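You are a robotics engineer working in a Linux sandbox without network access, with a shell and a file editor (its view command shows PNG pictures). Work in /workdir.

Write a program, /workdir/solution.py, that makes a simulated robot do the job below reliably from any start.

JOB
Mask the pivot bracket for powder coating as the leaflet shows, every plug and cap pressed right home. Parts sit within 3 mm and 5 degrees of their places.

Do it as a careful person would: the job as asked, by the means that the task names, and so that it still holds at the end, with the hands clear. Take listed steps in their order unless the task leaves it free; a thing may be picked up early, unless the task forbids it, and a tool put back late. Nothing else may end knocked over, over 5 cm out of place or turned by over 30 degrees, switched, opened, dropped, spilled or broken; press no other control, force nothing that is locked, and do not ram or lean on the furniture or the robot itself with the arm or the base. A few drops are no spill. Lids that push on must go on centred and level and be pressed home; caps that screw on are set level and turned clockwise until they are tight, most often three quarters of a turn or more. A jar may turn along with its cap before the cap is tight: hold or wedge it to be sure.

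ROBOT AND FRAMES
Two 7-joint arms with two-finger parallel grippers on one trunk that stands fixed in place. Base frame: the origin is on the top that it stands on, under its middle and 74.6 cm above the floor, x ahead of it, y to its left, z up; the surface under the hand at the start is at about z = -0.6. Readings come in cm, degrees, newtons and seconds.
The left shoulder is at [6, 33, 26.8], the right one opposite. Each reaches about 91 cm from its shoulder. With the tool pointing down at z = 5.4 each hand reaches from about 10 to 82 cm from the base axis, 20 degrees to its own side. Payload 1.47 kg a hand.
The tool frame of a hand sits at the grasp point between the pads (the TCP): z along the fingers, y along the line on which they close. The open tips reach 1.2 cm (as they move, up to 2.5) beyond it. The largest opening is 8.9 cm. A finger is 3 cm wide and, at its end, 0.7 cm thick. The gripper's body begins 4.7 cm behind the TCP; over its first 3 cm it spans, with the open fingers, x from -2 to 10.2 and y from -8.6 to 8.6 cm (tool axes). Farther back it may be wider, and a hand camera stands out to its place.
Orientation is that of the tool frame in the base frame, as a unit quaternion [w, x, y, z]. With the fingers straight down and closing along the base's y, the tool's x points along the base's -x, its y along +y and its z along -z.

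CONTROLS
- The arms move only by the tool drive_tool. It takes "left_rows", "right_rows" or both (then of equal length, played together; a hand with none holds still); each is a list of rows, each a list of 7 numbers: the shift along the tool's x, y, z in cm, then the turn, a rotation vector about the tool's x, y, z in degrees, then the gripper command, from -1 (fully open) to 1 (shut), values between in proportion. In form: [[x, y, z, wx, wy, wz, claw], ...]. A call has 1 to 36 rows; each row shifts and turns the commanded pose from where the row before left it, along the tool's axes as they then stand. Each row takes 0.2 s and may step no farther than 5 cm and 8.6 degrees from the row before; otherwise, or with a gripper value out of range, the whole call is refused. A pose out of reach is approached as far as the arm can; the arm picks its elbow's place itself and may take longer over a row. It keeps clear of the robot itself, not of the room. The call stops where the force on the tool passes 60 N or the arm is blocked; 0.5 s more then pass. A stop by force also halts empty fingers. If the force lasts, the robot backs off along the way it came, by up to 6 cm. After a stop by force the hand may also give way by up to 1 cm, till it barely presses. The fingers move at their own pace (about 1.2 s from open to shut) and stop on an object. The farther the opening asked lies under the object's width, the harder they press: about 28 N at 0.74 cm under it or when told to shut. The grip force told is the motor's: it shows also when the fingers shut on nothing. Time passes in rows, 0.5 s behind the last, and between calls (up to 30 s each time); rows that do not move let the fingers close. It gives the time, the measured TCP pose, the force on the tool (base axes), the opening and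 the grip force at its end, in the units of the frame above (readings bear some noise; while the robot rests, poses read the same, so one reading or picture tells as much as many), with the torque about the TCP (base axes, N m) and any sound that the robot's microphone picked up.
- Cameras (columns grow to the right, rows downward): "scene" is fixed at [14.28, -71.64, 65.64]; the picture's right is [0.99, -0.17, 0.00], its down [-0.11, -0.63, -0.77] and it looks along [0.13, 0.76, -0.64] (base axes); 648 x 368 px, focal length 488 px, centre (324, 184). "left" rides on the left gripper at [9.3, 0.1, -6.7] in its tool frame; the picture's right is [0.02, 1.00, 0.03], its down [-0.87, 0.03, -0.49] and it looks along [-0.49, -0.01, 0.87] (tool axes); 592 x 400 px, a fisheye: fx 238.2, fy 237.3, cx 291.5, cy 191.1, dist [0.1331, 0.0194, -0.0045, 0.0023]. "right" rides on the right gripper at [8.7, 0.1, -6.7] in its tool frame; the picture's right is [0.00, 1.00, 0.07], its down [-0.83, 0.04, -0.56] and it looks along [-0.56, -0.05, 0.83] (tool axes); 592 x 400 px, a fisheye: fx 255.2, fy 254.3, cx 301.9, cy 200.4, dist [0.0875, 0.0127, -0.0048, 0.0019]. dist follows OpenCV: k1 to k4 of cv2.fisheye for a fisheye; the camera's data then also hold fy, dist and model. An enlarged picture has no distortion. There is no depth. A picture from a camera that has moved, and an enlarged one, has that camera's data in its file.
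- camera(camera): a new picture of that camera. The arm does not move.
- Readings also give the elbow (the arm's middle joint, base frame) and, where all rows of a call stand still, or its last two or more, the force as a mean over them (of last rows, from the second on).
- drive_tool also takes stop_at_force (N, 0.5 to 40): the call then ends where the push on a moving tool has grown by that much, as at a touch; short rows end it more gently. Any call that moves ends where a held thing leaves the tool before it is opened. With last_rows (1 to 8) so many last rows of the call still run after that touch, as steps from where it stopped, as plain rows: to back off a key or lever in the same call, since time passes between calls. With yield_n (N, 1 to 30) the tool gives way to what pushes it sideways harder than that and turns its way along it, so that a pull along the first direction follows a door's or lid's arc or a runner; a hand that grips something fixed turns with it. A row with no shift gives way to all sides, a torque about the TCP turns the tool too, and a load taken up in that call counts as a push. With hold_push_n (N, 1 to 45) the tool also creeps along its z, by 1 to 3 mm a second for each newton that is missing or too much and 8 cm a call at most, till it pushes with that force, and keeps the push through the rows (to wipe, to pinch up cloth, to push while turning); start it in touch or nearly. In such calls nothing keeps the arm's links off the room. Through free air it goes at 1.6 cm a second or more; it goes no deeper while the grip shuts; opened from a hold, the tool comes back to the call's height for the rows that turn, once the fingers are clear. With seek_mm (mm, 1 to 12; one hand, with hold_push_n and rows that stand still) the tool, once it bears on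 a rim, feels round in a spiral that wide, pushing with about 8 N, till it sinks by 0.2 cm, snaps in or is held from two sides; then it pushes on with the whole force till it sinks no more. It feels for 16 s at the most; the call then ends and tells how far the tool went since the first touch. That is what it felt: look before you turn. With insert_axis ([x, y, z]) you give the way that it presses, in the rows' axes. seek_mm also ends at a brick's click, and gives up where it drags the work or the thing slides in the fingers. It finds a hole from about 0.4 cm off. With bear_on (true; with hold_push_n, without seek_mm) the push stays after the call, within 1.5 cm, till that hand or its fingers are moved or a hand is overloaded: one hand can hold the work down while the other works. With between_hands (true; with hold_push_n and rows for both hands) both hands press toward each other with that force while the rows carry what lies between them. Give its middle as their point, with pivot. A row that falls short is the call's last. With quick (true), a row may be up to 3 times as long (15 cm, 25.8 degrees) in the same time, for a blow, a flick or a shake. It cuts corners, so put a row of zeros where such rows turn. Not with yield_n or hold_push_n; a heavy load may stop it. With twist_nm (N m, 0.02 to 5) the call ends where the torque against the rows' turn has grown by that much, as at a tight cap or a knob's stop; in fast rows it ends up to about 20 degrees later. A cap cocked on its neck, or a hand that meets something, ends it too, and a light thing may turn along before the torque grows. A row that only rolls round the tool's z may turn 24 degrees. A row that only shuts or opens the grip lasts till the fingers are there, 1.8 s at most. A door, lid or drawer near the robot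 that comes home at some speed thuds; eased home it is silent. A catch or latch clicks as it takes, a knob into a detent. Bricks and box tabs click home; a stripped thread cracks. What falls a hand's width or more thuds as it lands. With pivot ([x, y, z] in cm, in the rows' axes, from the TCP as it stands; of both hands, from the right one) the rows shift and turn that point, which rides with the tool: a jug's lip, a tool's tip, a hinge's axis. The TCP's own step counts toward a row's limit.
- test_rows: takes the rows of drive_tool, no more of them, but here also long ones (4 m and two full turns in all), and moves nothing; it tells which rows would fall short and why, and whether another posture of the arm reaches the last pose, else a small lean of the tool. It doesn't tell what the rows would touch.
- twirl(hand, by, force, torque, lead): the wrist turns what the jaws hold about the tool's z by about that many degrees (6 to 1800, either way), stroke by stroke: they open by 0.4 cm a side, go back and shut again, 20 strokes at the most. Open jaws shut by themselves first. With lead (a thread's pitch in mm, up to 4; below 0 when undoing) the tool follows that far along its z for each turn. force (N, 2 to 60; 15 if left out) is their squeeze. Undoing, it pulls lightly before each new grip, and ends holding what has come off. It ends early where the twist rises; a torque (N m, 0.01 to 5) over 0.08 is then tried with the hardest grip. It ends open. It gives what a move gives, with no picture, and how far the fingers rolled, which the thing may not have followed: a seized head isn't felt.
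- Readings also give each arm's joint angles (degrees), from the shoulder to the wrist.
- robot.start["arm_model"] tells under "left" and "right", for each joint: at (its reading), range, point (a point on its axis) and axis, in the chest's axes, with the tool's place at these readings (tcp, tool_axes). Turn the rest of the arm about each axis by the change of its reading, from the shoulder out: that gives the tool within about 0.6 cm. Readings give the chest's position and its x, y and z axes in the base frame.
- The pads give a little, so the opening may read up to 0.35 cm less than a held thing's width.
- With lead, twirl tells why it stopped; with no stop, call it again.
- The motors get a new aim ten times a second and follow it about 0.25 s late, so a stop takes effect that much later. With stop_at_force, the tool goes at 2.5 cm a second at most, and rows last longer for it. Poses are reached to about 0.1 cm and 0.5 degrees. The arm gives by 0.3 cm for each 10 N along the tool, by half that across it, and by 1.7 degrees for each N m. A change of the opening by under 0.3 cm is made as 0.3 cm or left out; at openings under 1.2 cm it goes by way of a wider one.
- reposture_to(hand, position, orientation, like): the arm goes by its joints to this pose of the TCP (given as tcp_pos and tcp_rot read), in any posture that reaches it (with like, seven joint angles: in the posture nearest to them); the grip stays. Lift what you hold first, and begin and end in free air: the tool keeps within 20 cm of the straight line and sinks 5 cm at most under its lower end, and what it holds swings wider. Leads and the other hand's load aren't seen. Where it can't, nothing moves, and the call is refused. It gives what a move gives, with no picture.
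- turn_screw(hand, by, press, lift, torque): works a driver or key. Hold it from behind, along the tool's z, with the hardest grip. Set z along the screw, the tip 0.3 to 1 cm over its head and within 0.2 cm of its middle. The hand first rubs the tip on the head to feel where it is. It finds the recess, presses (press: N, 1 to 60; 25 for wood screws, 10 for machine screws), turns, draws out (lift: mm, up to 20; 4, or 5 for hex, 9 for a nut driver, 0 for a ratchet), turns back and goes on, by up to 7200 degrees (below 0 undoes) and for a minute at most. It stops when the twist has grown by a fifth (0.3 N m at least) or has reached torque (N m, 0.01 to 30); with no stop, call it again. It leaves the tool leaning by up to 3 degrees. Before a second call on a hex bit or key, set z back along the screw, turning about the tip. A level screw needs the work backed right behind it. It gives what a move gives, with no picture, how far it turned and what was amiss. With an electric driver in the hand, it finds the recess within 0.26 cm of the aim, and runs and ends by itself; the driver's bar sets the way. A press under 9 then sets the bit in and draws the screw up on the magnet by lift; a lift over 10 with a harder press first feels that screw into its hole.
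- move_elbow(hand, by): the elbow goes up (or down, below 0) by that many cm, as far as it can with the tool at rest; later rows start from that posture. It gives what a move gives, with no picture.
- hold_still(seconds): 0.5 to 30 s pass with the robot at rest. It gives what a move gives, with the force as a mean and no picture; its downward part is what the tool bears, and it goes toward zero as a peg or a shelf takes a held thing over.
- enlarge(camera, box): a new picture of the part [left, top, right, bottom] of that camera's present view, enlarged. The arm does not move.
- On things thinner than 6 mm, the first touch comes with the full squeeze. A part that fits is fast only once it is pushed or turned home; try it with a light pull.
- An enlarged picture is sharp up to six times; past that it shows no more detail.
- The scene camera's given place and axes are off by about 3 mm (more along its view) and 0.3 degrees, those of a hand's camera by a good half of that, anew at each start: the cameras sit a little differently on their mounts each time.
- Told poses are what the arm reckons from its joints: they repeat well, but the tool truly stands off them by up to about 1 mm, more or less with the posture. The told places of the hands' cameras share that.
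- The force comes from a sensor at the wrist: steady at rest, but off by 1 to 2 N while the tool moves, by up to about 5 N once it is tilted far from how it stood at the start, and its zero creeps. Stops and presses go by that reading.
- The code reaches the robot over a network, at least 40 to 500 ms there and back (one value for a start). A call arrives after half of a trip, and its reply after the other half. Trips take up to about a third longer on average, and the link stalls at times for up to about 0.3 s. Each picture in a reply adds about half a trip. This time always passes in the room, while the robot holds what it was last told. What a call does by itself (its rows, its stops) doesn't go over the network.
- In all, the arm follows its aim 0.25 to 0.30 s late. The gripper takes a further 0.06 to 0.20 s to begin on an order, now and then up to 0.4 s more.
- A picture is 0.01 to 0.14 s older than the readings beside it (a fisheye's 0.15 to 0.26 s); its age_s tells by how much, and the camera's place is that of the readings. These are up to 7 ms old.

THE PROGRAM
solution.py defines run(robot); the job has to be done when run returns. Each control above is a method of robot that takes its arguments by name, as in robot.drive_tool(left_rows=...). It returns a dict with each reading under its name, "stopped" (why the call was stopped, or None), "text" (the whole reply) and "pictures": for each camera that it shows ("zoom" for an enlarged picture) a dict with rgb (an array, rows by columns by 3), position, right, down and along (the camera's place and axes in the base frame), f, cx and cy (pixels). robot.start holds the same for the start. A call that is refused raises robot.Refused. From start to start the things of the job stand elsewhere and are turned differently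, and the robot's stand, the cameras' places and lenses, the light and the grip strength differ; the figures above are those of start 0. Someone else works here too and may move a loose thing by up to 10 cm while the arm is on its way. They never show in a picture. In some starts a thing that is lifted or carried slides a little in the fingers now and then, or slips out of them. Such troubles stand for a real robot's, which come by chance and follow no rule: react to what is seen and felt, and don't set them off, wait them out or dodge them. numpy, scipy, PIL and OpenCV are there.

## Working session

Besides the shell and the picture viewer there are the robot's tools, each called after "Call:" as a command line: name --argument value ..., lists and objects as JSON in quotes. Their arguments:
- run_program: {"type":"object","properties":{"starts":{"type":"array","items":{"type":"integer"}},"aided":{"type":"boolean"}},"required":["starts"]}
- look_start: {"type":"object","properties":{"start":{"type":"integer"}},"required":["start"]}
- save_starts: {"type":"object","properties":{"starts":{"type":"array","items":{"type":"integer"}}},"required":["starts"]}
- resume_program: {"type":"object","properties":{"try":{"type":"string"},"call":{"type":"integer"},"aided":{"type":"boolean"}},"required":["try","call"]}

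Start 0 reads:
clock: 0.0
left_tcp_pos: [35.35, 29.82, 37.92]
left_tcp_rot: [0.001, -0.003, 1.0, 0.003]
left_ft_force: [0.0, 0.0, 0.0]
left_ft_torque: [0.0, 0.0, 0.0]
left_gripper_width: 8.87
left_grasp_force: 0.1
left_joint angles: [34.6, -36.9, -18.1, 122.5, -11.1, 92.9, -160.3]
left_elbow: [-4.3, 42.12, 53.22]
right_tcp_pos: [54.68, -4.04, 29.25]
right_tcp_rot: [-0.001, 0.0, 1.0, 0.0]
right_ft_force: [0.0, 0.0, 0.0]
right_ft_torque: [0.0, 0.0, 0.0]
right_gripper_width: 8.87
right_grasp_force: 0.1
right_joint angles: [5.0, 20.3, 32.3, 83.3, -10.8, 79.5, -142.3]
right_elbow: [20.01, -28.99, 52.7]
chest position: [0.01, -0.0, 26.8]
chest axes: [[1.0, 0.0, 0.0], [0.0, 1.0, 0.0], [0.0, 0.0, 1.0]]
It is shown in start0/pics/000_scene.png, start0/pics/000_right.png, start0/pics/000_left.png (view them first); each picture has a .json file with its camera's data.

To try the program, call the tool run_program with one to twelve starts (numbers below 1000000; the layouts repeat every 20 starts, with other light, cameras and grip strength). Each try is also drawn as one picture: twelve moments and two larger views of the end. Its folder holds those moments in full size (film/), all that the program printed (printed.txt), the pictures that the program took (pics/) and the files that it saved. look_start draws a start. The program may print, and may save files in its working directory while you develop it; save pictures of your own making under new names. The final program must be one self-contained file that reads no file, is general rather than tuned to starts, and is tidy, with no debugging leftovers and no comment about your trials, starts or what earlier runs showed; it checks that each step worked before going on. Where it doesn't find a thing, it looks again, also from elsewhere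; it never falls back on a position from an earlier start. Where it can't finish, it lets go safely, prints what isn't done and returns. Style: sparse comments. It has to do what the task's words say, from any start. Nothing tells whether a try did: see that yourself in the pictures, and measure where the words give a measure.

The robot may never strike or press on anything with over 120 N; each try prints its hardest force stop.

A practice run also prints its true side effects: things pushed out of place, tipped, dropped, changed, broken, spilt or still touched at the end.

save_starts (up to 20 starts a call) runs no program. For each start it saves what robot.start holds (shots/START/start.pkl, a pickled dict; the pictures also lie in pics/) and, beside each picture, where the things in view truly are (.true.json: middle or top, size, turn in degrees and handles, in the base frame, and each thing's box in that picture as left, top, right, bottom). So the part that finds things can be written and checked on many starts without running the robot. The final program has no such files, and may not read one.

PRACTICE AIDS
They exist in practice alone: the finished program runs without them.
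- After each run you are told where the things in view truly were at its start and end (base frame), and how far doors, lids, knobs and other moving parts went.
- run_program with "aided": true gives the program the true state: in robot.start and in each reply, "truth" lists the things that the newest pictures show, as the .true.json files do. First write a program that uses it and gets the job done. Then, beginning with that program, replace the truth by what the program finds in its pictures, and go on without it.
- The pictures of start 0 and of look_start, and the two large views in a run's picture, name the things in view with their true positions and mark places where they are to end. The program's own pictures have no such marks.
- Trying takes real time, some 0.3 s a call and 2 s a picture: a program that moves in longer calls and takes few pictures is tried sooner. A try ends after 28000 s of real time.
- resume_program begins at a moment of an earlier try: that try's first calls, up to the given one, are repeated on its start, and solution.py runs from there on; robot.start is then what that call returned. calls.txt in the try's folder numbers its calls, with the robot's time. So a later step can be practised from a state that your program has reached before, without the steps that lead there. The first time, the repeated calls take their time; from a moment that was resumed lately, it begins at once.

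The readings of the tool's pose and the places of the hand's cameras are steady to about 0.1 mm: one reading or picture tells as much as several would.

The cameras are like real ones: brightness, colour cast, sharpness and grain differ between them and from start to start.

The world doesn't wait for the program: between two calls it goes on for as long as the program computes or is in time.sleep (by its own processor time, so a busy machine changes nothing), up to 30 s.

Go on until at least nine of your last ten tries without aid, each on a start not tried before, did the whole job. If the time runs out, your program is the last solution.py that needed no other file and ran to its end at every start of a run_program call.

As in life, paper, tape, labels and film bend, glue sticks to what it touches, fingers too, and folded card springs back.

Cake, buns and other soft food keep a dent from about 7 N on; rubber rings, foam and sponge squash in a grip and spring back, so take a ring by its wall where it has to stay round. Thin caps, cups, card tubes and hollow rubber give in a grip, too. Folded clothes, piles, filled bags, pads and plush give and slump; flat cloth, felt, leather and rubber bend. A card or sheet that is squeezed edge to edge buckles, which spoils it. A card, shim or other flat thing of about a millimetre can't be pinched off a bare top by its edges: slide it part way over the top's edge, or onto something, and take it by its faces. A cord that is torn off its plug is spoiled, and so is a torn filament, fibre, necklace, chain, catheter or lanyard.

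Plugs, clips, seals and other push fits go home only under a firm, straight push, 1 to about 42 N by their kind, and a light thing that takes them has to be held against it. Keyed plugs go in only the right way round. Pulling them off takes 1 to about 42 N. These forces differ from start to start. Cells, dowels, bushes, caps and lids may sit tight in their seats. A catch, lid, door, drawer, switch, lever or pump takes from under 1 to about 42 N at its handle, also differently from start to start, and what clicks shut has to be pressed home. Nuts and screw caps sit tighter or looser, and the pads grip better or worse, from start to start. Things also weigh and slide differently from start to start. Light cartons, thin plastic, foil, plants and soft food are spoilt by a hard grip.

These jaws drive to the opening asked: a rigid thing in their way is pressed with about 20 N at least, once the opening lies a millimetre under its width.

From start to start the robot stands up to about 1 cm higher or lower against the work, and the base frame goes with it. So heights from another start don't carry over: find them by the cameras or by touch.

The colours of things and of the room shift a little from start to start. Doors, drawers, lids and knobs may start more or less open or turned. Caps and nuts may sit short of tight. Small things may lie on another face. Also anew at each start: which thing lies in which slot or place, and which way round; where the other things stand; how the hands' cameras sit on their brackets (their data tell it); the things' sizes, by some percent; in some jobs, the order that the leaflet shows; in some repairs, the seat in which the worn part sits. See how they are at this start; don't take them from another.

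```bash
cd /workdir && ls -laR . | head -50 && cat start0/pics/*.json
```

```text
.:
total 16
drwxr-xr-x  4 agent agent 4096 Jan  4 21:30 .
drwxr-xr-x 22 root  root  4096 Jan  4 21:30 ..
drwxr-xr-x  2 agent agent 4096 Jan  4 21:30 pics
drwxr-xr-x  3 agent agent 4096 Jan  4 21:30 start0

./pics:
total 8
drwxr-xr-x 2 agent agent 4096 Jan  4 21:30 .
drwxr-xr-x 4 agent agent 4096 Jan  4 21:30 ..

./start0:
total 12
drwxr-xr-x 3 agent agent 4096 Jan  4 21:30 .
drwxr-xr-x 4 agent agent 4096 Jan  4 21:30 ..
drwxr-xr-x 2 agent agent 4096 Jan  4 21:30 pics

./start0/pics:
total 1060
drwxr-xr-x 2 agent agent   4096 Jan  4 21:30 .
drwxr-xr-x 3 agent agent   4096 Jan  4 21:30 ..
-rw-r--r-- 1 agent agent    272 Jan  1  1970 000_left.json
-rw-r--r-- 1 agent agent 352324 Jan  1  1970 000_left.png
-rw-r--r-- 1 agent agent    273 Jan  1  1970 000_right.json
-rw-r--r-- 1 agent agent 356476 Jan  1  1970 000_right.png
-rw-r--r-- 1 agent agent    195 Jan  1  1970 000_scene.json
-rw-r--r-- 1 agent agent 346821 Jan  1  1970 000_scene.png
{"position": [26.1, 29.81, 44.59], "right": [-0.0261, 0.9995, -0.0194], "down": [0.8708, 0.0323, 0.4907], "along": [0.4911, -0.0041, -0.8711], "f": 238.2, "cx": 291.5, "cy": 191.1, "fy": 237.3, "dist": [0.1331, 0.0194, -0.0045, 0.0023], "model": "fisheye", "age_s": 0.186}{"position": [45.98, -3.86, 35.99], "right": [-0.0033, 0.9977, -0.0678], "down": [0.8293, 0.0406, 0.5573], "along": [0.5587, -0.0544, -0.8275], "f": 255.2, "cx": 301.9, "cy": 200.4, "fy": 254.3, "dist": [0.0875, 0.0127, -0.0048, 0.0019], "model": "fisheye", "age_s": 0.229}{"position": [14.28, -71.64, 65.64], "right": [0.9859, -0.1673, 0.0], "down": [-0.1076, -0.6341, -0.7658], "along": [0.1281, 0.755, -0.6431], "f": 488.4, "cx": 324.0, "cy": 184.0, "age_s": 0.101}
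```

View /workdir/start0/pics/000_scene.png

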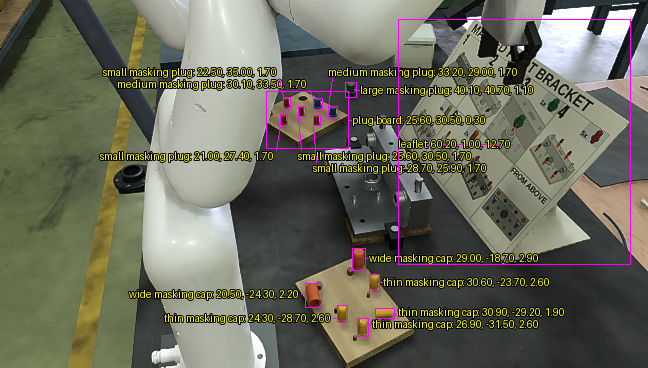

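View /workdir/start0/pics/000_right.png

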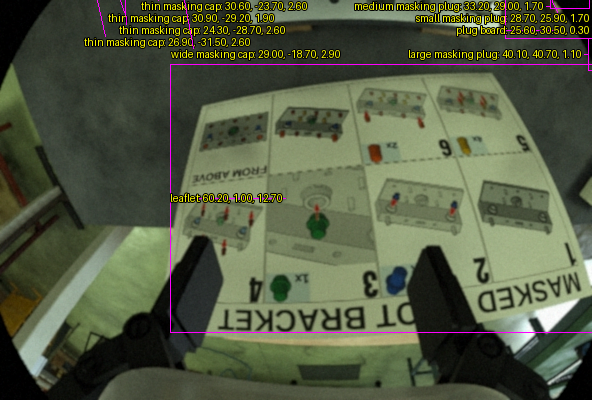

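View /workdir/start0/pics/000_left.png

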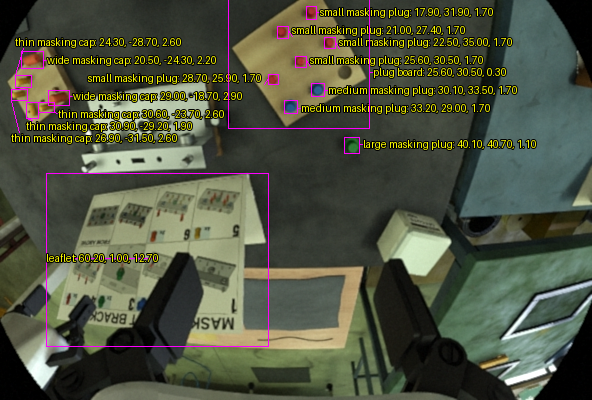

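Call:
save_starts --starts '[0,1,2,3,4,5,6,7,8,9,10,11,12,13,14,15,16,17,18,19]'

```text
shots/0: start.pkl, pics/000_scene.true.json, pics/000_right.true.json, pics/000_left.true.json
shots/1: start.pkl, pics/000_scene.true.json, pics/000_right.true.json, pics/000_left.true.json
shots/2: start.pkl, pics/000_scene.true.json, pics/000_right.true.json, pics/000_left.true.json
shots/3: start.pkl, pics/000_scene.true.json, pics/000_right.true.json, pics/000_left.true.json
shots/4: start.pkl, pics/000_scene.true.json, pics/000_right.true.json, pics/000_left.true.json
shots/5: start.pkl, pics/000_scene.true.json, pics/000_right.true.json, pics/000_left.true.json
shots/6: start.pkl, pics/000_scene.true.json, pics/000_right.true.json, pics/000_left.true.json
shots/7: start.pkl, pics/000_scene.true.json, pics/000_right.true.json, pics/000_left.true.json
shots/8: start.pkl, pics/000_scene.true.json, pics/000_right.true.json, pics/000_left.true.json
shots/9: start.pkl, pics/000_scene.true.json, pics/000_right.true.json, pics/000_left.true.json
shots/10: start.pkl, pics/000_scene.true.json, pics/000_right.true.json, pics/000_left.true.json
shots/11: start.pkl, pics/000_scene.true.json, pics/000_right.true.json, pics/000_left.true.json
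shots/12: start.pkl, pics/000_scene.true.json, pics/000_right.true.json, pics/000_left.true.json
shots/13: start.pkl, pics/000_scene.true.json, pics/000_right.true.json, pics/000_left.true.json
shots/14: start.pkl, pics/000_scene.true.json, pics/000_right.true.json, pics/000_left.true.json
shots/15: start.pkl, pics/000_scene.true.json, pics/000_right.true.json, pics/000_left.true.json
shots/16: start.pkl, pics/000_scene.true.json, pics/000_right.true.json, pics/000_left.true.json
shots/17: start.pkl, pics/000_scene.true.json, pics/000_right.true.json, pics/000_left.true.json
shots/18: start.pkl, pics/000_scene.true.json, pics/000_right.true.json, pics/000_left.true.json
shots/19: start.pkl, pics/000_scene.true.json, pics/000_right.true.json, pics/000_left.true.json
```

```bash
cd /workdir && ls -R shots | head -30; nproc; free -g; python3 -c "import cv2, scipy, numpy; print(cv2.__version__, scipy.__version__, numpy.__version__)"; pip list 2>/dev/null
```

```text
shots:
0
1
10
11
12
13
14
15
16
17
18
19
2
3
4
5
6
7
8
9

shots/0:
pics
start.pkl

shots/0/pics:
000_left.json
000_left.png
000_left.true.json
2
               total        used        free      shared  buff/cache   available
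Mem:               3           0           3           0           0           3
Swap:              0           0           0
4.12.0 1.16.1 2.3.5
```

```bash
cd /workdir && cat shots/0/pics/000_scene.true.json; echo; cat shots/0/pics/000_left.true.json; echo; python3 -c "
import pickle
d=pickle.load(open('shots/0/start.pkl','rb'))
for k,v in d.items():
    if k=='pictures':
        for c,p in v.items(): print(c,{a:(b if a!='rgb' else b.shape) for a,b in p.items()})
    else: print(k,repr(v))
"
```

```text
{"time_s": 0.0, "things": [{"name": "medium masking plug", "centre": [30.1, 33.5, 1.7], "size": [2.3, 2.3, 3.4], "yaw": 82.0, "tilt": 0, "foot_top_z": [0.0, 3.4], "box": [313, 98, 322, 109]}, {"name": "medium masking plug", "centre": [33.2, 29.0, 1.7], "size": [2.3, 2.3, 3.4], "yaw": 137.0, "tilt": 0, "foot_top_z": [0.0, 3.4], "box": [328, 106, 337, 118]}, {"name": "large masking plug", "centre": [40.1, 40.7, 1.1], "size": [3.0, 3.0, 3.4], "yaw": 110.0, "tilt": 0, "foot_top_z": [-0.6, 2.8], "box": [345, 82, 356, 97]}, {"name": "small masking plug", "centre": [22.5, 35.0, 1.7], "size": [1.7, 1.7, 3.4], "yaw": -147.0, "tilt": 0, "foot_top_z": [0.0, 3.4], "box": [283, 97, 290, 108]}, {"name": "small masking plug", "centre": [25.6, 30.5, 1.7], "size": [1.7, 1.7, 3.4], "yaw": 156.0, "tilt": 0, "foot_top_z": [0.0, 3.4], "box": [298, 106, 305, 116]}, {"name": "small masking plug", "centre": [28.7, 25.9, 1.7], "size": [1.7, 1.7, 3.4], "yaw": -22.0, "tilt": 0, "foot_top_z": [0.0, 3.4], "box": [313, 115, 320, 125]}, {"name": "small masking plug", "centre": [17.9, 31.9, 1.7], "size": [1.7, 1.7, 3.4], "yaw": 41.0, "tilt": 0, "foot_top_z": [0.0, 3.4]}, {"name": "small masking plug", "centre": [21.0, 27.4, 1.7], "size": [1.7, 1.7, 3.4], "yaw": -6.0, "tilt": 0, "foot_top_z": [0.0, 3.4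], "box": [280, 114, 287, 125]}, {"name": "thin masking cap", "centre": [30.6, -23.7, 2.6], "size": [1.3, 1.3, 2.8], "yaw": -138.0, "tilt": 0, "foot_top_z": [1.2, 4.0], "box": [369, 274, 379, 291]}, {"name": "thin masking cap", "centre": [30.9, -29.2, 1.9], "size": [1.3, 1.3, 2.8], "yaw": 174.0, "tilt": 90, "foot_top_z": [1.2, 2.6], "box": [375, 308, 394, 318]}, {"name": "thin masking cap", "centre": [24.3, -28.7, 2.6], "size": [1.3, 1.3, 2.8], "yaw": -19.0, "tilt": 0, "foot_top_z": [1.2, 4.0], "box": [337, 305, 347, 322]}, {"name": "thin masking cap", "centre": [26.9, -31.5, 2.6], "size": [1.3, 1.3, 2.8], "yaw": 11.0, "tilt": 0, "foot_top_z": [1.2, 4.0], "box": [357, 318, 368, 336]}, {"name": "wide masking cap", "centre": [29.0, -18.7, 2.9], "size": [1.9, 1.9, 3.4], "yaw": -9.0, "tilt": 0, "foot_top_z": [1.2, 4.6], "box": [352, 248, 365, 270]}, {"name": "wide masking cap", "centre": [20.5, -24.3, 2.2], "size": [1.9, 1.9, 3.4], "yaw": -49.0, "tilt": 90, "foot_top_z": [1.2, 3.2], "box": [305, 283, 321, 307]}, {"name": "leaflet", "centre": [60.2, 1.0, 12.7], "size": [42.0, 19.3, 26.5], "yaw": -81.0, "tilt": 0, "foot_top_z": [-0.6, 26.0], "box": [398, 19, 630, 264]}, {"name": "plug board", "centre": [25.6, 30.5, 0.3], "size": [16.4, 16.4, 1.8], "yaw": -56.0, "tilt": 0, "foot_top_z": [-0.6, 1.2], "box": [266, 91, 348, 148]}]}
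{"time_s": 0.0, "things": [{"name": "medium masking plug", "centre": [30.1, 33.5, 1.7], "size": [2.3, 2.3, 3.4], "yaw": 82.0, "tilt": 0, "foot_top_z": [0.0, 3.4], "box": [311, 83, 324, 96]}, {"name": "medium masking plug", "centre": [33.2, 29.0, 1.7], "size": [2.3, 2.3, 3.4], "yaw": 137.0, "tilt": 0, "foot_top_z": [0.0, 3.4], "box": [284, 100, 297, 113]}, {"name": "large masking plug", "centre": [40.1, 40.7, 1.1], "size": [3.0, 3.0, 3.4], "yaw": 110.0, "tilt": 0, "foot_top_z": [-0.6, 2.8], "box": [344, 137, 359, 153]}, {"name": "small masking plug", "centre": [22.5, 35.0, 1.7], "size": [1.7, 1.7, 3.4], "yaw": -147.0, "tilt": 0, "foot_top_z": [0.0, 3.4], "box": [324, 37, 335, 48]}, {"name": "small masking plug", "centre": [25.6, 30.5, 1.7], "size": [1.7, 1.7, 3.4], "yaw": 156.0, "tilt": 0, "foot_top_z": [0.0, 3.4], "box": [295, 56, 306, 67]}, {"name": "small masking plug", "centre": [28.7, 25.9, 1.7], "size": [1.7, 1.7, 3.4], "yaw": -22.0, "tilt": 0, "foot_top_z": [0.0, 3.4], "box": [268, 74, 278, 84]}, {"name": "small masking plug", "centre": [17.9, 31.9, 1.7], "size": [1.7, 1.7, 3.4], "yaw": 41.0, "tilt": 0, "foot_top_z": [0.0, 3.4], "box": [306, 6, 316, 19]}, {"name": "small masking plug", "centre": [21.0, 27.4, 1.7], "size": [1.7, 1.7, 3.4], "yaw": -6.0, "tilt": 0, "foot_top_z": [0.0, 3.4], "box": [277, 26, 288, 38]}, {"name": "thin masking cap", "centre": [30.6, -23.7, 2.6], "size": [1.3, 1.3, 2.8], "yaw": -138.0, "tilt": 0, "foot_top_z": [1.2, 4.0], "box": [38, 102, 54, 112]}, {"name": "thin masking cap", "centre": [30.9, -29.2, 1.9], "size": [1.3, 1.3, 2.8], "yaw": 174.0, "tilt": 90, "foot_top_z": [1.2, 2.6], "box": [26, 102, 38, 118]}, {"name": "thin masking cap", "centre": [24.3, -28.7, 2.6], "size": [1.3, 1.3, 2.8], "yaw": -19.0, "tilt": 0, "foot_top_z": [1.2, 4.0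], "box": [15, 75, 31, 87]}, {"name": "thin masking cap", "centre": [26.9, -31.5, 2.6], "size": [1.3, 1.3, 2.8], "yaw": 11.0, "tilt": 0, "foot_top_z": [1.2, 4.0], "box": [11, 89, 27, 100]}, {"name": "wide masking cap", "centre": [29.0, -18.7, 2.9], "size": [1.9, 1.9, 3.4], "yaw": -9.0, "tilt": 0, "foot_top_z": [1.2, 4.6], "box": [48, 90, 69, 105]}, {"name": "wide masking cap", "centre": [20.5, -24.3, 2.2], "size": [1.9, 1.9, 3.4], "yaw": -49.0, "tilt": 90, "foot_top_z": [1.2, 3.2], "box": [21, 51, 43, 68]}, {"name": "leaflet", "centre": [60.2, 1.0, 12.7], "size": [42.0, 19.3, 26.5], "yaw": -81.0, "tilt": 0, "foot_top_z": [-0.6, 26.0], "box": [46, 173, 268, 346]}, {"name": "plug board", "centre": [25.6, 30.5, 0.3], "size": [16.4, 16.4, 1.8], "yaw": -56.0, "tilt": 0, "foot_top_z": [-0.6, 1.2], "box": [228, -9, 369, 128]}]}
stopped None
text 'clock: 0.0\nleft_tcp_pos: [35.35, 29.82, 37.92]\nleft_tcp_rot: [0.001, -0.003, 1.0, 0.003]\nleft_ft_force: [0.0, 0.0, 0.0]\nleft_ft_torque: [0.0, 0.0, 0.0]\nleft_gripper_width: 8.87\nleft_grasp_force: 0.1\nleft_joint angles: [34.6, -36.9, -18.1, 122.5, -11.1, 92.9, -160.3]\nleft_elbow: [-4.3, 42.12, 53.22]\nright_tcp_pos: [54.68, -4.04, 29.25]\nright_tcp_rot: [-0.001, 0.0, 1.0, 0.0]\nright_ft_force: [0.0, 0.0, 0.0]\nright_ft_torque: [0.0, 0.0, 0.0]\nright_gripper_width: 8.87\nright_grasp_force: 0.1\nright_joint angles: [5.0, 20.3, 32.3, 83.3, -10.8, 79.5, -142.3]\nright_elbow: [20.01, -28.99, 52.7]\nchest position: [0.01, -0.0, 26.8]\nchest axes: [[1.0, 0.0, 0.0], [0.0, 1.0, 0.0], [0.0, 0.0, 1.0]]'
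clock 0.0
left_tcp_pos [35.35, 29.82, 37.92]
left_tcp_rot [0.001, -0.003, 1.0, 0.003]
left_ft_force [0.0, 0.0, 0.0]
left_ft_torque [0.0, 0.0, 0.0]
left_gripper_width 8.87
left_grasp_force 0.1
left_joint angles [34.6, -36.9, -18.1, 122.5, -11.1, 92.9, -160.3]
left_elbow [-4.3, 42.12, 53.22]
right_tcp_pos [54.68, -4.04, 29.25]
right_tcp_rot [-0.001, 0.0, 1.0, 0.0]
right_ft_force [0.0, 0.0, 0.0]
right_ft_torque [0.0, 0.0, 0.0]
right_gripper_width 8.87
right_grasp_force 0.1
right_joint angles [5.0, 20.3, 32.3, 83.3, -10.8, 79.5, -142.3]
right_elbow [20.01, -28.99, 52.7]
chest position [0.01, -0.0, 26.8]
chest axes [[1.0, 0.0, 0.0], [0.0, 1.0, 0.0], [0.0, 0.0, 1.0]]
scene {'position': array([ 14.28, -71.64,  65.64]), 'right': array([ 0.9859, -0.1673,  0.    ]), 'down': array([-0.1076, -0.6341, -0.7658]), 'along': array([ 0.1281,  0.755 , -0.6431]), 'f': 488.4, 'cx': 324.0, 'cy': 184.0, 'age_s': 0.101, 'rgb': (368, 648, 3)}
right {'position': array([45.98, -3.86, 35.99]), 'right': array([-0.0033,  0.9977, -0.0678]), 'down': array([0.8293, 0.0406, 0.5573]), 'along': array([ 0.5587, -0.0544, -0.8275]), 'f': 255.2, 'cx': 301.9, 'cy': 200.4, 'fy': 254.3, 'dist': array([ 0.0875,  0.0127, -0.0048,  0.0019]), 'model': 'fisheye', 'age_s': 0.229, 'rgb': (400, 592, 3)}
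left {'position': array([26.1 , 29.81, 44.59]), 'right': array([-0.0261,  0.9995, -0.0194]), 'down': array([0.8708, 0.0323, 0.4907]), 'along': array([ 0.4911, -0.0041, -0.8711]), 'f': 238.2, 'cx': 291.5, 'cy': 191.1, 'fy': 237.3, 'dist': array([ 0.1331,  0.0194, -0.0045,  0.0023]), 'model': 'fisheye', 'age_s': 0.186, 'rgb': (400, 592, 3)}
arm_model {'left': {'at': [34.59, -36.87, -18.1, 122.5, -11.07, 92.94, -160.34], 'range': [[-175.0, 175.0], [-116.0, 118.0], [-175.0, 175.0], [-3.0, 181.0], [-175.0, 175.0], [-95.0, 178.0], [-175.0, 175.0]], 'point': [[6.0, 33.0, 0.0], [6.0, 33.0, 0.0], [-8.47, 42.98, 23.44], [-4.26, 42.06, 26.44], [28.12, 32.2, 35.79], [28.12, 32.2, 35.79], [35.31, 29.73, 26.09]], 'axis': [[0.0, 0.0, -1.0], [0.5676, 0.8233, 0.0], [0.4939, -0.3406, -0.8], [0.3349, 0.9236, -0.1864], [-0.9421, 0.3313, -0.0512], [0.3315, 0.9435, 0.0055], [-0.0017, -0.0053, 1.0]], 'slides': [False, False, False, False, False, False, False], 'tcp': [35.33, 29.81, 11.11], 'tool_axes': [[-1.0, -0.0052, -0.0017], [-0.0053, 1.0, 0.0052], [0.0017, 0.0053, -1.0]]}, 'right': {'at': [5.02, 20.32, 32.3, 83.35, -10.84, 79.51, -142.35], 'range': [[-175.0, 175.0], [-116.0, 118.0], [-175.0, 175.0], [-3.0, 181.0], [-175.0, 175.0], [-95.0, 178.0], [-175.0, 175.0]], 'point': [[6.0, -33.0, 0.0], [6.0, -33.0, 0.0], [16.14, -32.11, 27.48], [20.04, -28.95, 25.94], [48.68, -8.67, 27.16], [48.68, -8.67, 27.16], [54.68, -4.03, 17.45]], 'axis': [[0.0, 0.0, 1.0], [-0.0874, 0.9962, 0.0], [0.3459, 0.0304, 0.9378], [-0.573, 0.7983, 0.1855], [0.778, 0.601, -0.1829], [-0.6112, 0.7915, 0.0006], [-0.0011, 0.0, -1.0]], 'slides': [False, False, False, False, False, False, False], 'tcp': [54.67, -4.03, 2.47], 'tool_axes': [[-1.0, -0.0004, 0.0011], [-0.0004, 1.0, 0.0], [-0.0011, 0.0, -1.0]]}}
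```

```bash
cd /workdir && mkdir -p dev && python3 -c "
import pickle, numpy as np
from PIL import Image
for cam in ['scene','left','right']:
  for b in range(0,20,10 if 0 else 6):
    ims=[pickle.load(open(f'shots/{i}/start.pkl','rb'))['pictures'][cam]['rgb'] for i in range(b,min(20,b+6))]
    while len(ims)<6: ims.append(ims[0]*0)
    Image.fromarray(np.vstack([np.hstack(ims[i:i+2]) for i in (0,2,4)])).save(f'dev/m_{cam}_{b}.png')
"
```

```text
(no output)
```

View /workdir/dev/m_scene_0.png

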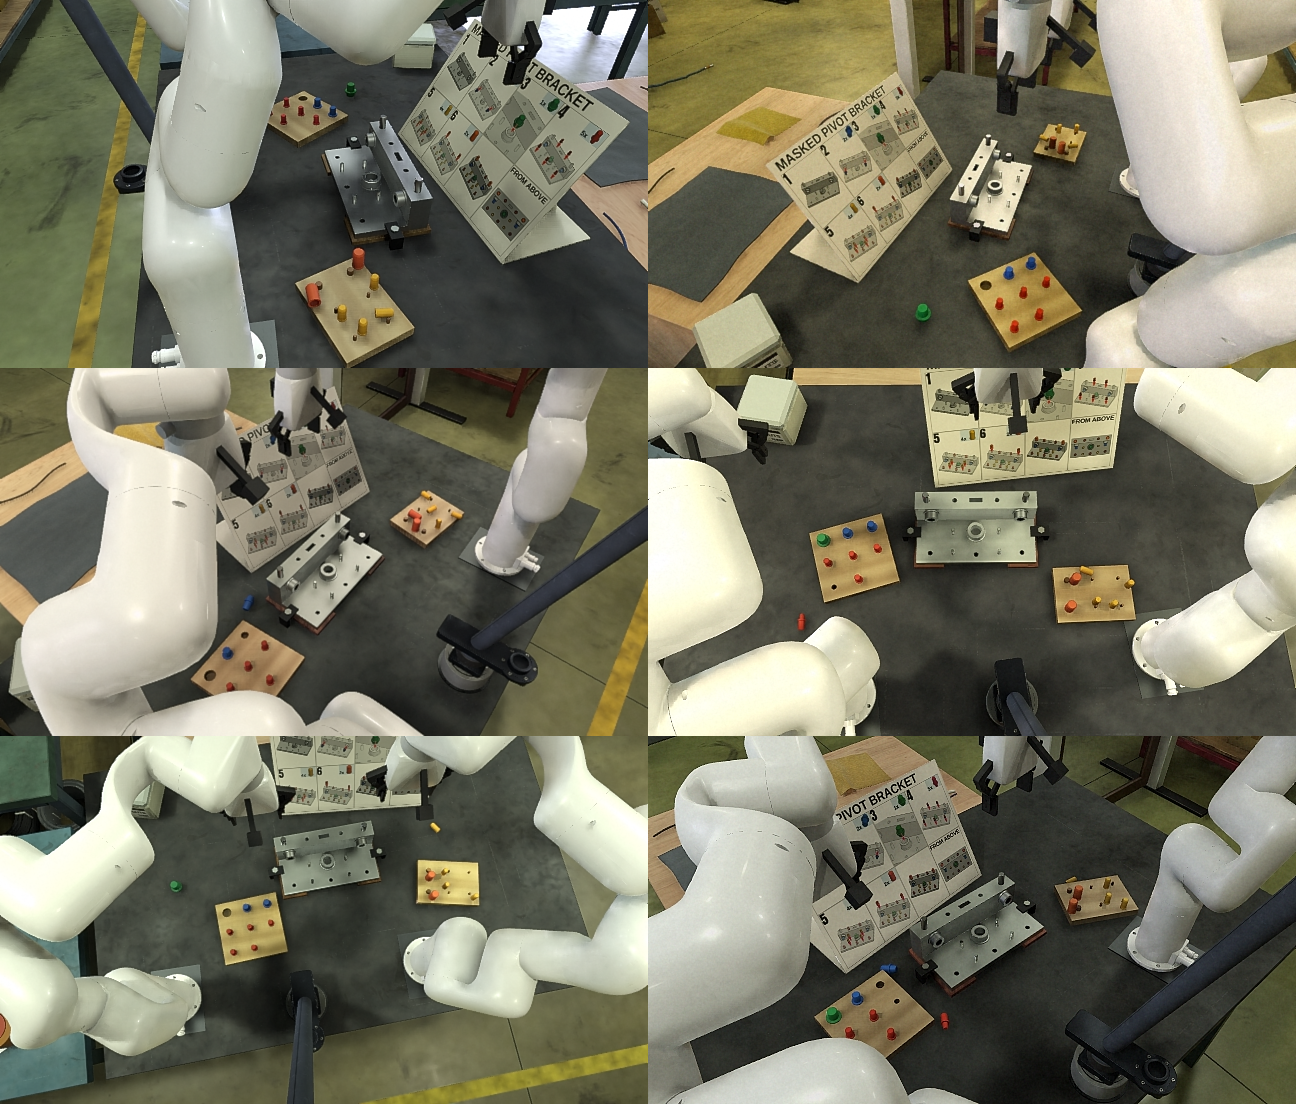

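View /workdir/dev/m_scene_6.png

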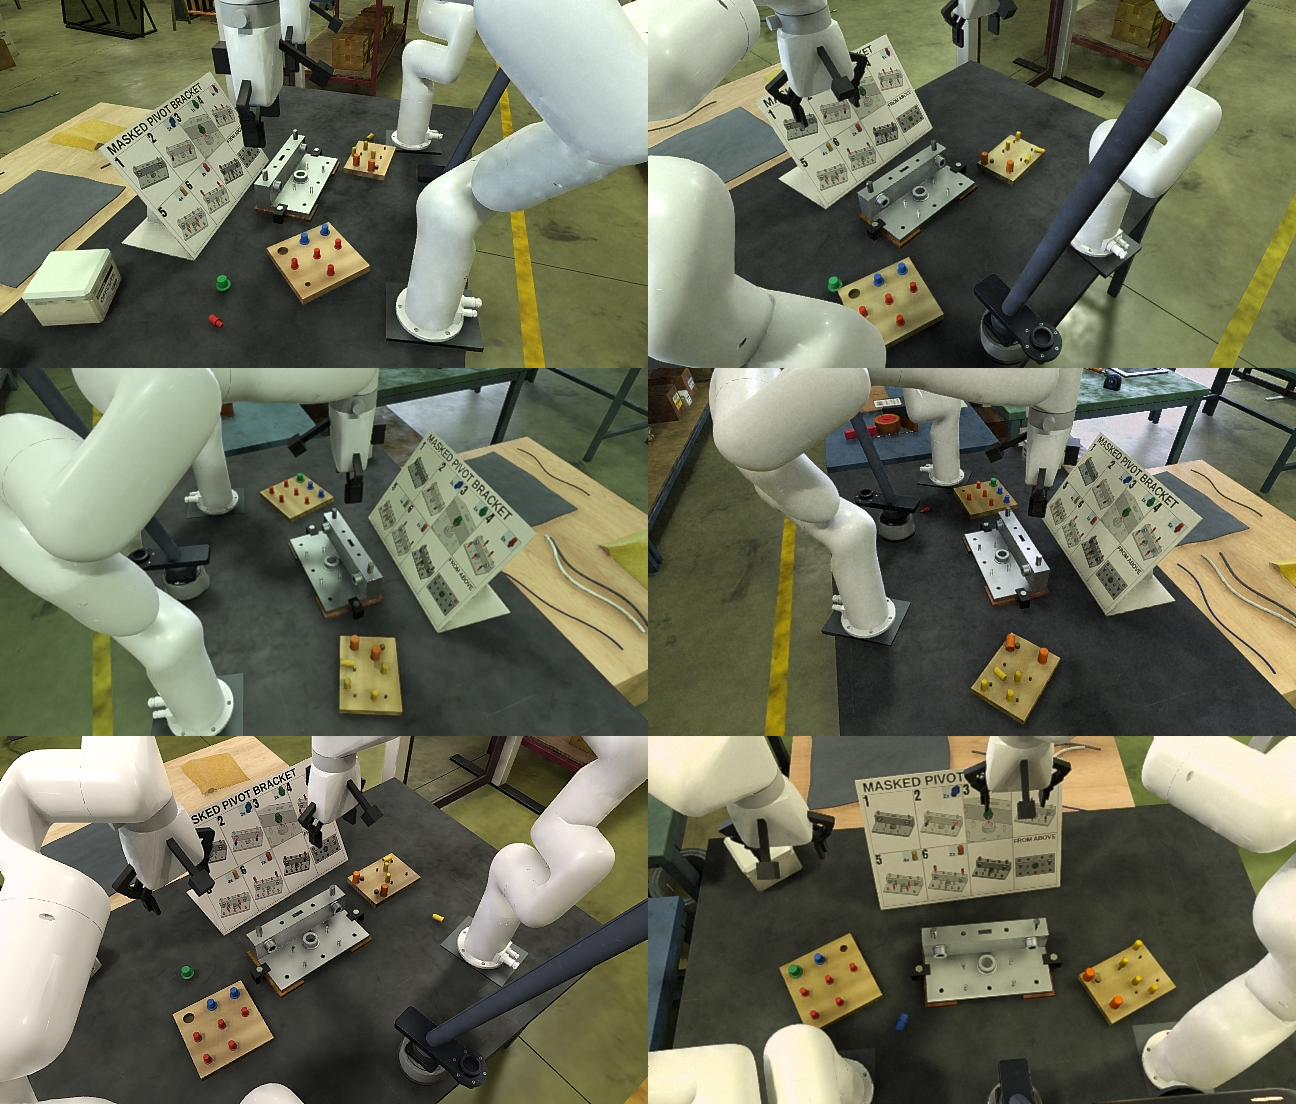

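View /workdir/dev/m_scene_12.png

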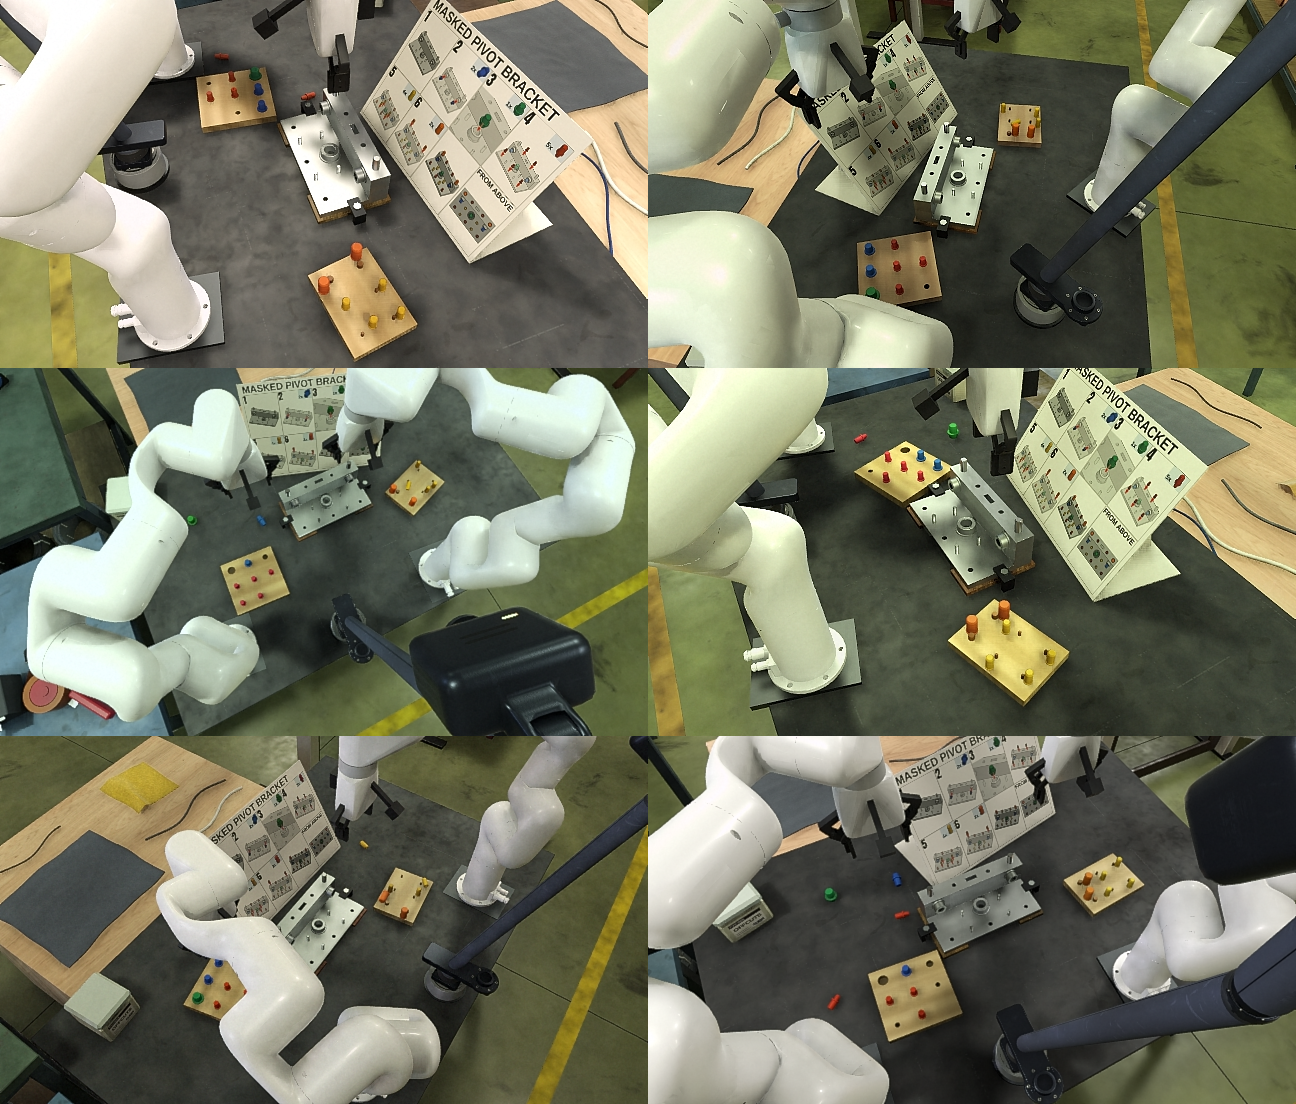

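View /workdir/dev/m_right_0.png

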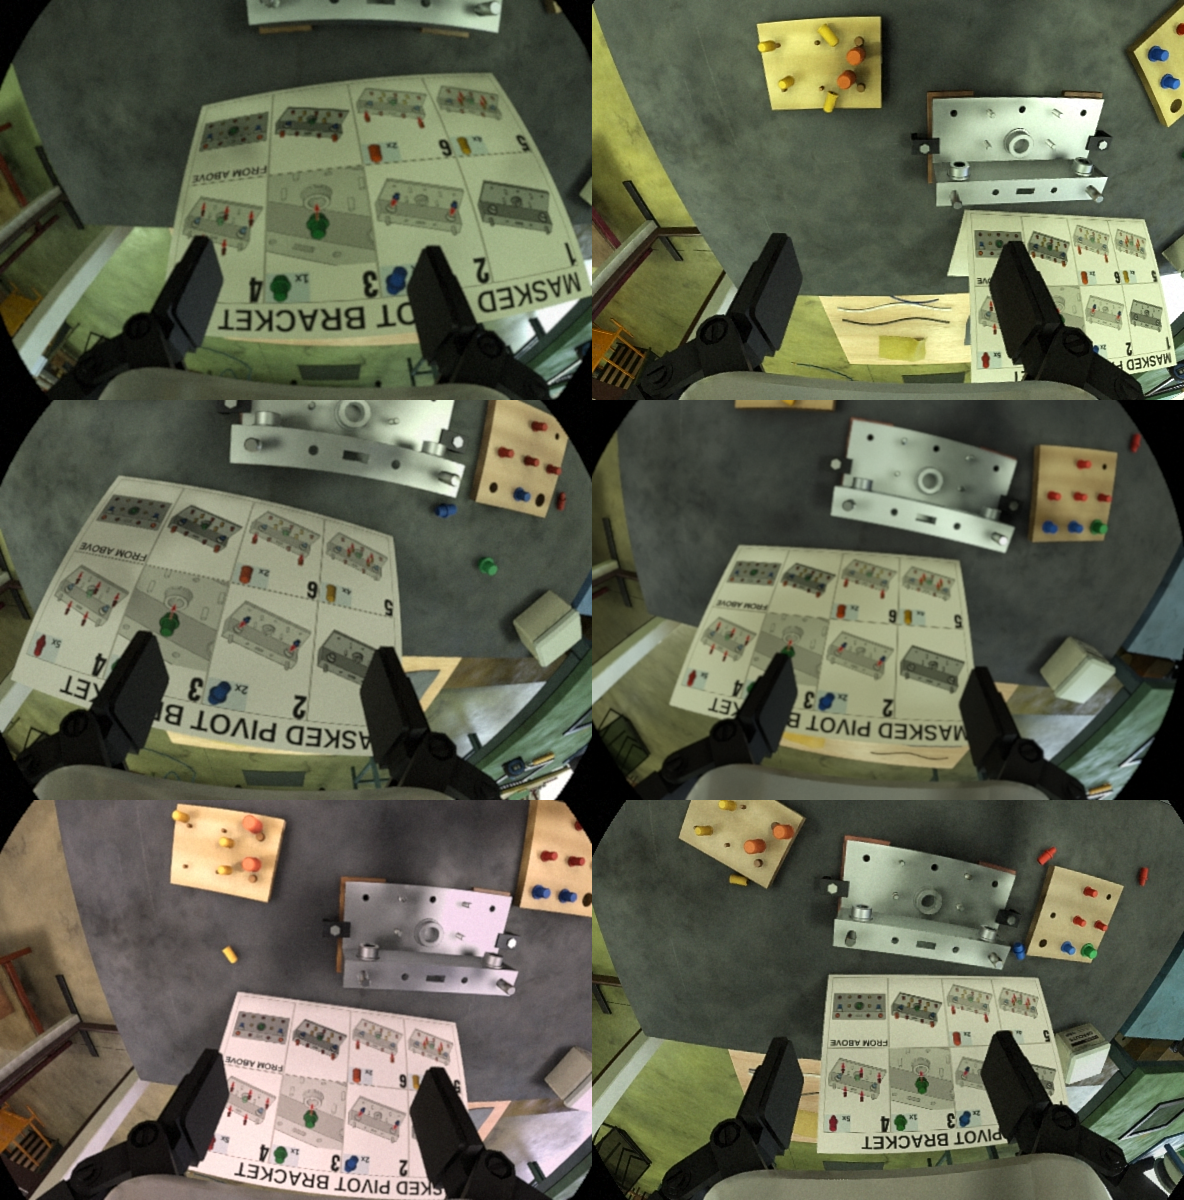

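```bash
cd /workdir && python3 -c "
import json,pickle
for i in range(20):
    T={}
    for c in ['scene','left','right']:
        for t in json.load(open(f'shots/{i}/pics/000_{c}.true.json'))['things']:
            T[(t['name'],tuple(t['centre']))]=t
    d=pickle.load(open(f'shots/{i}/start.pkl','rb'))
    print('==',i,len(T),d['left_tcp_pos'],d['right_tcp_pos'])
    s=''
    for k,t in sorted(T.items()):
        n=t['name'].replace(' masking','')
        if 'plug' in n and 'board' not in n and t['tilt']==0 and 'large' not in n: continue
        if 'cap' in n and t['tilt']==0: continue
        s+=f\"{n}{t['centre']} y{t['yaw']:.0f} t{t['tilt']}; \".replace(', ',',')
    print(s)
    if i<3: print({t['name']:t['size'] for t in T.values()})
"
```

```text
== 0 16 [35.35, 29.82, 37.92] [54.68, -4.04, 29.25]
large plug[40.1,40.7,1.1] y110 t0; leaflet[60.2,1.0,12.7] y-81 t0; plug board[25.6,30.5,0.3] y-56 t0; thin cap[30.9,-29.2,1.9] y174 t90; wide cap[20.5,-24.3,2.2] y-49 t90; 
{'medium masking plug': [2.3, 2.3, 3.4], 'large masking plug': [3.0, 3.0, 3.4], 'small masking plug': [1.7, 1.7, 3.4], 'thin masking cap': [1.3, 1.3, 2.8], 'wide masking cap': [1.9, 1.9, 3.4], 'leaflet': [42.0, 19.3, 26.5], 'plug board': [16.4, 16.4, 1.8]}
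== 1 16 [31.72, 4.55, 40.0] [35.09, -30.21, 32.89]
large plug[40.4,26.1,1.5] y86 t0; peg board[31.0,-41.1,1.3] y-89 t0; plug board[24.1,14.5,0.8] y-129 t0; thin cap[27.2,-39.5,2.3] y-140 t90; thin cap[35.9,-40.0,2.3] y158 t90; 
{'medium masking plug': [2.3, 2.3, 3.4], 'large masking plug': [3.0, 3.0, 3.4], 'small masking plug': [1.7, 1.7, 3.4], 'thin masking cap': [1.3, 1.3, 2.8], 'wide masking cap': [1.9, 1.9, 3.4], 'peg board': [16.4, 12.0, 2.8], 'plug board': [16.4, 16.4, 1.8]}
== 2 16 [41.02, 21.39, 39.12] [49.27, -8.94, 30.66]
large plug[54.1,26.9,1.3] y-19 t0; leaflet[58.0,-14.5,12.9] y-100 t0; medium plug[46.5,15.1,0.7] y106 t101; plug board[35.3,27.2,0.5] y-86 t0; small plug[39.0,39.9,0.4] y88 t96; thin cap[20.5,-37.4,2.1] y47 t90; thin cap[26.9,-35.5,2.1] y-109 t90; thin cap[30.6,-39.5,2.1] y162 t90; wide cap[29.1,-30.5,2.4] y22 t90; 
{'medium masking plug': [2.3, 2.3, 3.4], 'large masking plug': [3.0, 3.0, 3.4], 'small masking plug': [1.7, 1.7, 3.4], 'thin masking cap': [1.3, 1.3, 2.8], 'wide masking cap': [1.9, 1.9, 3.4], 'leaflet': [42.0, 19.3, 26.5], 'plug board': [16.4, 16.4, 1.8]}
== 3 16 [42.76, 41.32, 33.99] [46.13, -4.07, 34.19]
large plug[39.4,35.3,2.1] y-121 t0; leaflet[58.8,-11.7,13.1] y-91 t0; plug board[34.8,29.0,0.7] y-81 t0; small plug[22.2,41.0,0.6] y110 t96; thin cap[24.4,-20.4,2.3] y-122 t90; 
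== 4 16 [39.03, 3.62, 29.98] [37.8, -26.74, 33.64]
large plug[35.9,30.5,1.5] y-144 t0; leaflet[60.9,-21.6,13.1] y-94 t0; plug board[21.4,11.8,0.8] y-86 t0; thin cap[42.6,-42.6,0.5] y-147 t90; 
== 5 16 [41.39, 20.63, 30.77] [35.89, -15.5, 34.89]
large plug[44.1,24.8,1.9] y31 t0; leaflet[60.3,-5.1,12.9] y-92 t0; medium plug[45.2,9.7,0.7] y53 t101; plug board[38.1,19.8,0.6] y-95 t0; small plug[27.8,11.0,0.5] y-41 t96; small plug[28.2,34.1,0.5] y-175 t96; thin cap[32.0,-38.5,0.3] y-107 t90; 
== 6 16 [36.04, 29.02, 36.67] [37.94, -9.66, 33.26]
large plug[47.1,31.6,0.9] y-93 t0; leaflet[61.9,2.6,12.5] y-100 t0; plug board[29.1,22.0,0.1] y-141 t0; small plug[45.8,39.8,0.1] y-32 t96; thin cap[19.2,-33.9,-0.1] y-118 t90; 
== 7 16 [37.68, 10.69, 37.42] [41.85, -25.8, 38.94]
large plug[30.8,21.1,0.9] y-136 t0; peg board[38.9,-36.7,0.7] y-77 t0; plug board[20.1,14.2,0.2] y-97 t0; small plug[23.4,35.0,0.1] y90 t96; thin cap[35.0,-39.0,1.7] y121 t90; thin cap[35.4,-43.9,1.7] y38 t90; 
== 8 16 [33.24, 20.64, 38.54] [38.08, -8.86, 33.8]
large plug[32.3,38.9,2.1] y-60 t0; leaflet[63.5,-0.2,13.1] y-81 t0; plug board[30.4,31.3,0.8] y-59 t0; thin cap[35.8,-28.4,2.3] y162 t90; 
== 9 16 [37.51, 11.19, 30.33] [41.51, -20.4, 31.38]
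large plug[23.7,30.0,1.7] y81 t0; leaflet[59.5,3.8,12.7] y-62 t0; plug board[22.3,22.3,0.3] y-56 t0; small plug[5.0,11.0,0.2] y127 t96; thin cap[39.1,-41.9,1.9] y-34 t90; wide cap[40.0,-34.0,2.2] y-35 t90; 
== 10 16 [41.39, 20.67, 37.75] [37.45, -11.55, 32.81]
large plug[51.8,22.1,1.4] y-40 t0; leaflet[62.3,-12.9,12.9] y-96 t0; plug board[35.4,24.7,0.6] y-105 t0; thin cap[19.3,-32.8,0.4] y-169 t90; thin cap[41.4,-39.2,2.2] y76 t90; 
== 11 16 [38.99, 34.2, 34.45] [46.07, -3.18, 35.02]
large plug[31.1,42.9,2.3] y-94 t0; leaflet[56.3,4.6,13.3] y-86 t0; medium plug[18.6,20.8,1.1] y131 t101; plug board[28.5,35.6,0.9] y-65 t0; 
== 12 16 [41.34, 20.83, 30.63] [37.29, -12.17, 31.61]
large plug[26.2,22.6,1.4] y89 t0; leaflet[62.6,-10.5,12.4] y-76 t0; plug board[20.8,16.9,0.0] y-88 t0; small plug[18.8,32.6,-0.1] y-12 t96; small plug[37.3,14.4,-0.1] y79 t96; 
== 13 16 [36.2, 14.88, 36.64] [41.14, -21.21, 31.6]
large plug[23.7,24.3,1.3] y70 t0; leaflet[57.4,-5.2,12.3] y-68 t0; peg board[39.9,-37.5,0.5] y-48 t0; small plug[18.4,28.1,-0.1] y55 t96; thin cap[40.1,-35.8,1.5] y-97 t90; 
== 14 16 [36.98, 12.93, 31.17] [36.33, -14.61, 31.65]
large plug[48.3,34.4,1.6] y-172 t0; leaflet[60.6,-12.3,13.2] y-103 t0; medium plug[40.5,13.7,1.0] y150 t101; plug board[22.6,21.5,0.8] y-88 t0; thin cap[34.5,-35.3,2.4] y-38 t90; 
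== 15 16 [38.11, 9.11, 31.92] [39.23, -24.55, 30.43]
large plug[44.0,25.6,1.0] y27 t0; peg board[38.5,-39.4,0.7] y-57 t0; plug board[29.4,12.6,0.2] y-56 t0; small plug[20.9,29.5,0.1] y147 t96; 
== 16 16 [42.53, 33.59, 29.19] [31.94, -2.49, 38.46]
large plug[49.4,39.9,2.0] y-33 t0; offcuts tub[65.6,55.2,4.6] y-85 t0; plug board[45.3,33.3,0.6] y-77 t0; thin cap[19.6,-25.1,2.2] y136 t90; thin cap[42.7,-29.0,0.4] y-18 t90; wide cap[26.7,-13.5,2.5] y-121 t90; 
== 17 16 [36.83, 13.36, 33.58] [39.05, -24.66, 30.03]
large plug[53.7,26.7,0.8] y64 t0; leaflet[61.3,-15.8,12.4] y-73 t0; medium plug[52.4,9.9,0.2] y177 t101; peg board[31.4,-38.3,0.6] y-80 t0; small plug[26.1,32.5,0.0] y69 t96; small plug[42.0,11.9,0.0] y83 t96; 
== 18 16 [42.62, 17.94, 30.03] [37.84, -10.05, 35.87]
large plug[32.2,26.7,1.9] y-166 t0; leaflet[59.4,9.5,12.9] y-92 t0; plug board[26.8,21.2,0.5] y-89 t0; small plug[19.9,41.3,0.5] y58 t96; 
== 19 16 [42.14, 19.23, 31.18] [41.9, -19.87, 31.49]
large plug[41.9,29.4,1.7] y-161 t0; leaflet[63.8,-3.5,12.7] y-98 t0; plug board[35.6,24.9,0.3] y-99 t0; thin cap[42.6,-39.5,0.1] y89 t90; 
```

Call:
look_start --start 3

```text
clock: 0.0
left_tcp_pos: [42.76, 41.32, 33.99]
left_tcp_rot: [-0.001, -0.001, 1.0, 0.0]
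left_ft_force: [0.0, 0.0, 0.0]
left_ft_torque: [0.0, 0.0, 0.0]
left_gripper_width: 8.88
left_grasp_force: 0.1
left_joint angles: [-38.0, -21.2, 20.6, 118.1, 7.4, 82.0, 160.3]
left_elbow: [2.4, 27.82, 55.91]
right_tcp_pos: [46.13, -4.07, 34.19]
right_tcp_rot: [0.0, 0.0, 1.0, 0.0]
right_ft_force: [0.0, 0.0, 0.0]
right_ft_torque: [0.0, 0.0, 0.0]
right_gripper_width: 8.88
right_grasp_force: 0.0
right_joint angles: [28.4, 3.2, 7.7, 94.5, -0.4, 82.3, -143.9]
right_elbow: [11.72, -29.11, 55.79]
chest position: [-0.01, 0.01, 26.8]
chest axes: [[1.0, 0.0005, 0.0], [-0.0005, 1.0, 0.0], [0.0, 0.0, 1.0]]
pictures: runs/002_start3/pics/000_scene.png, runs/002_start3/pics/000_right.png, runs/002_start3/pics/000_left.png
```

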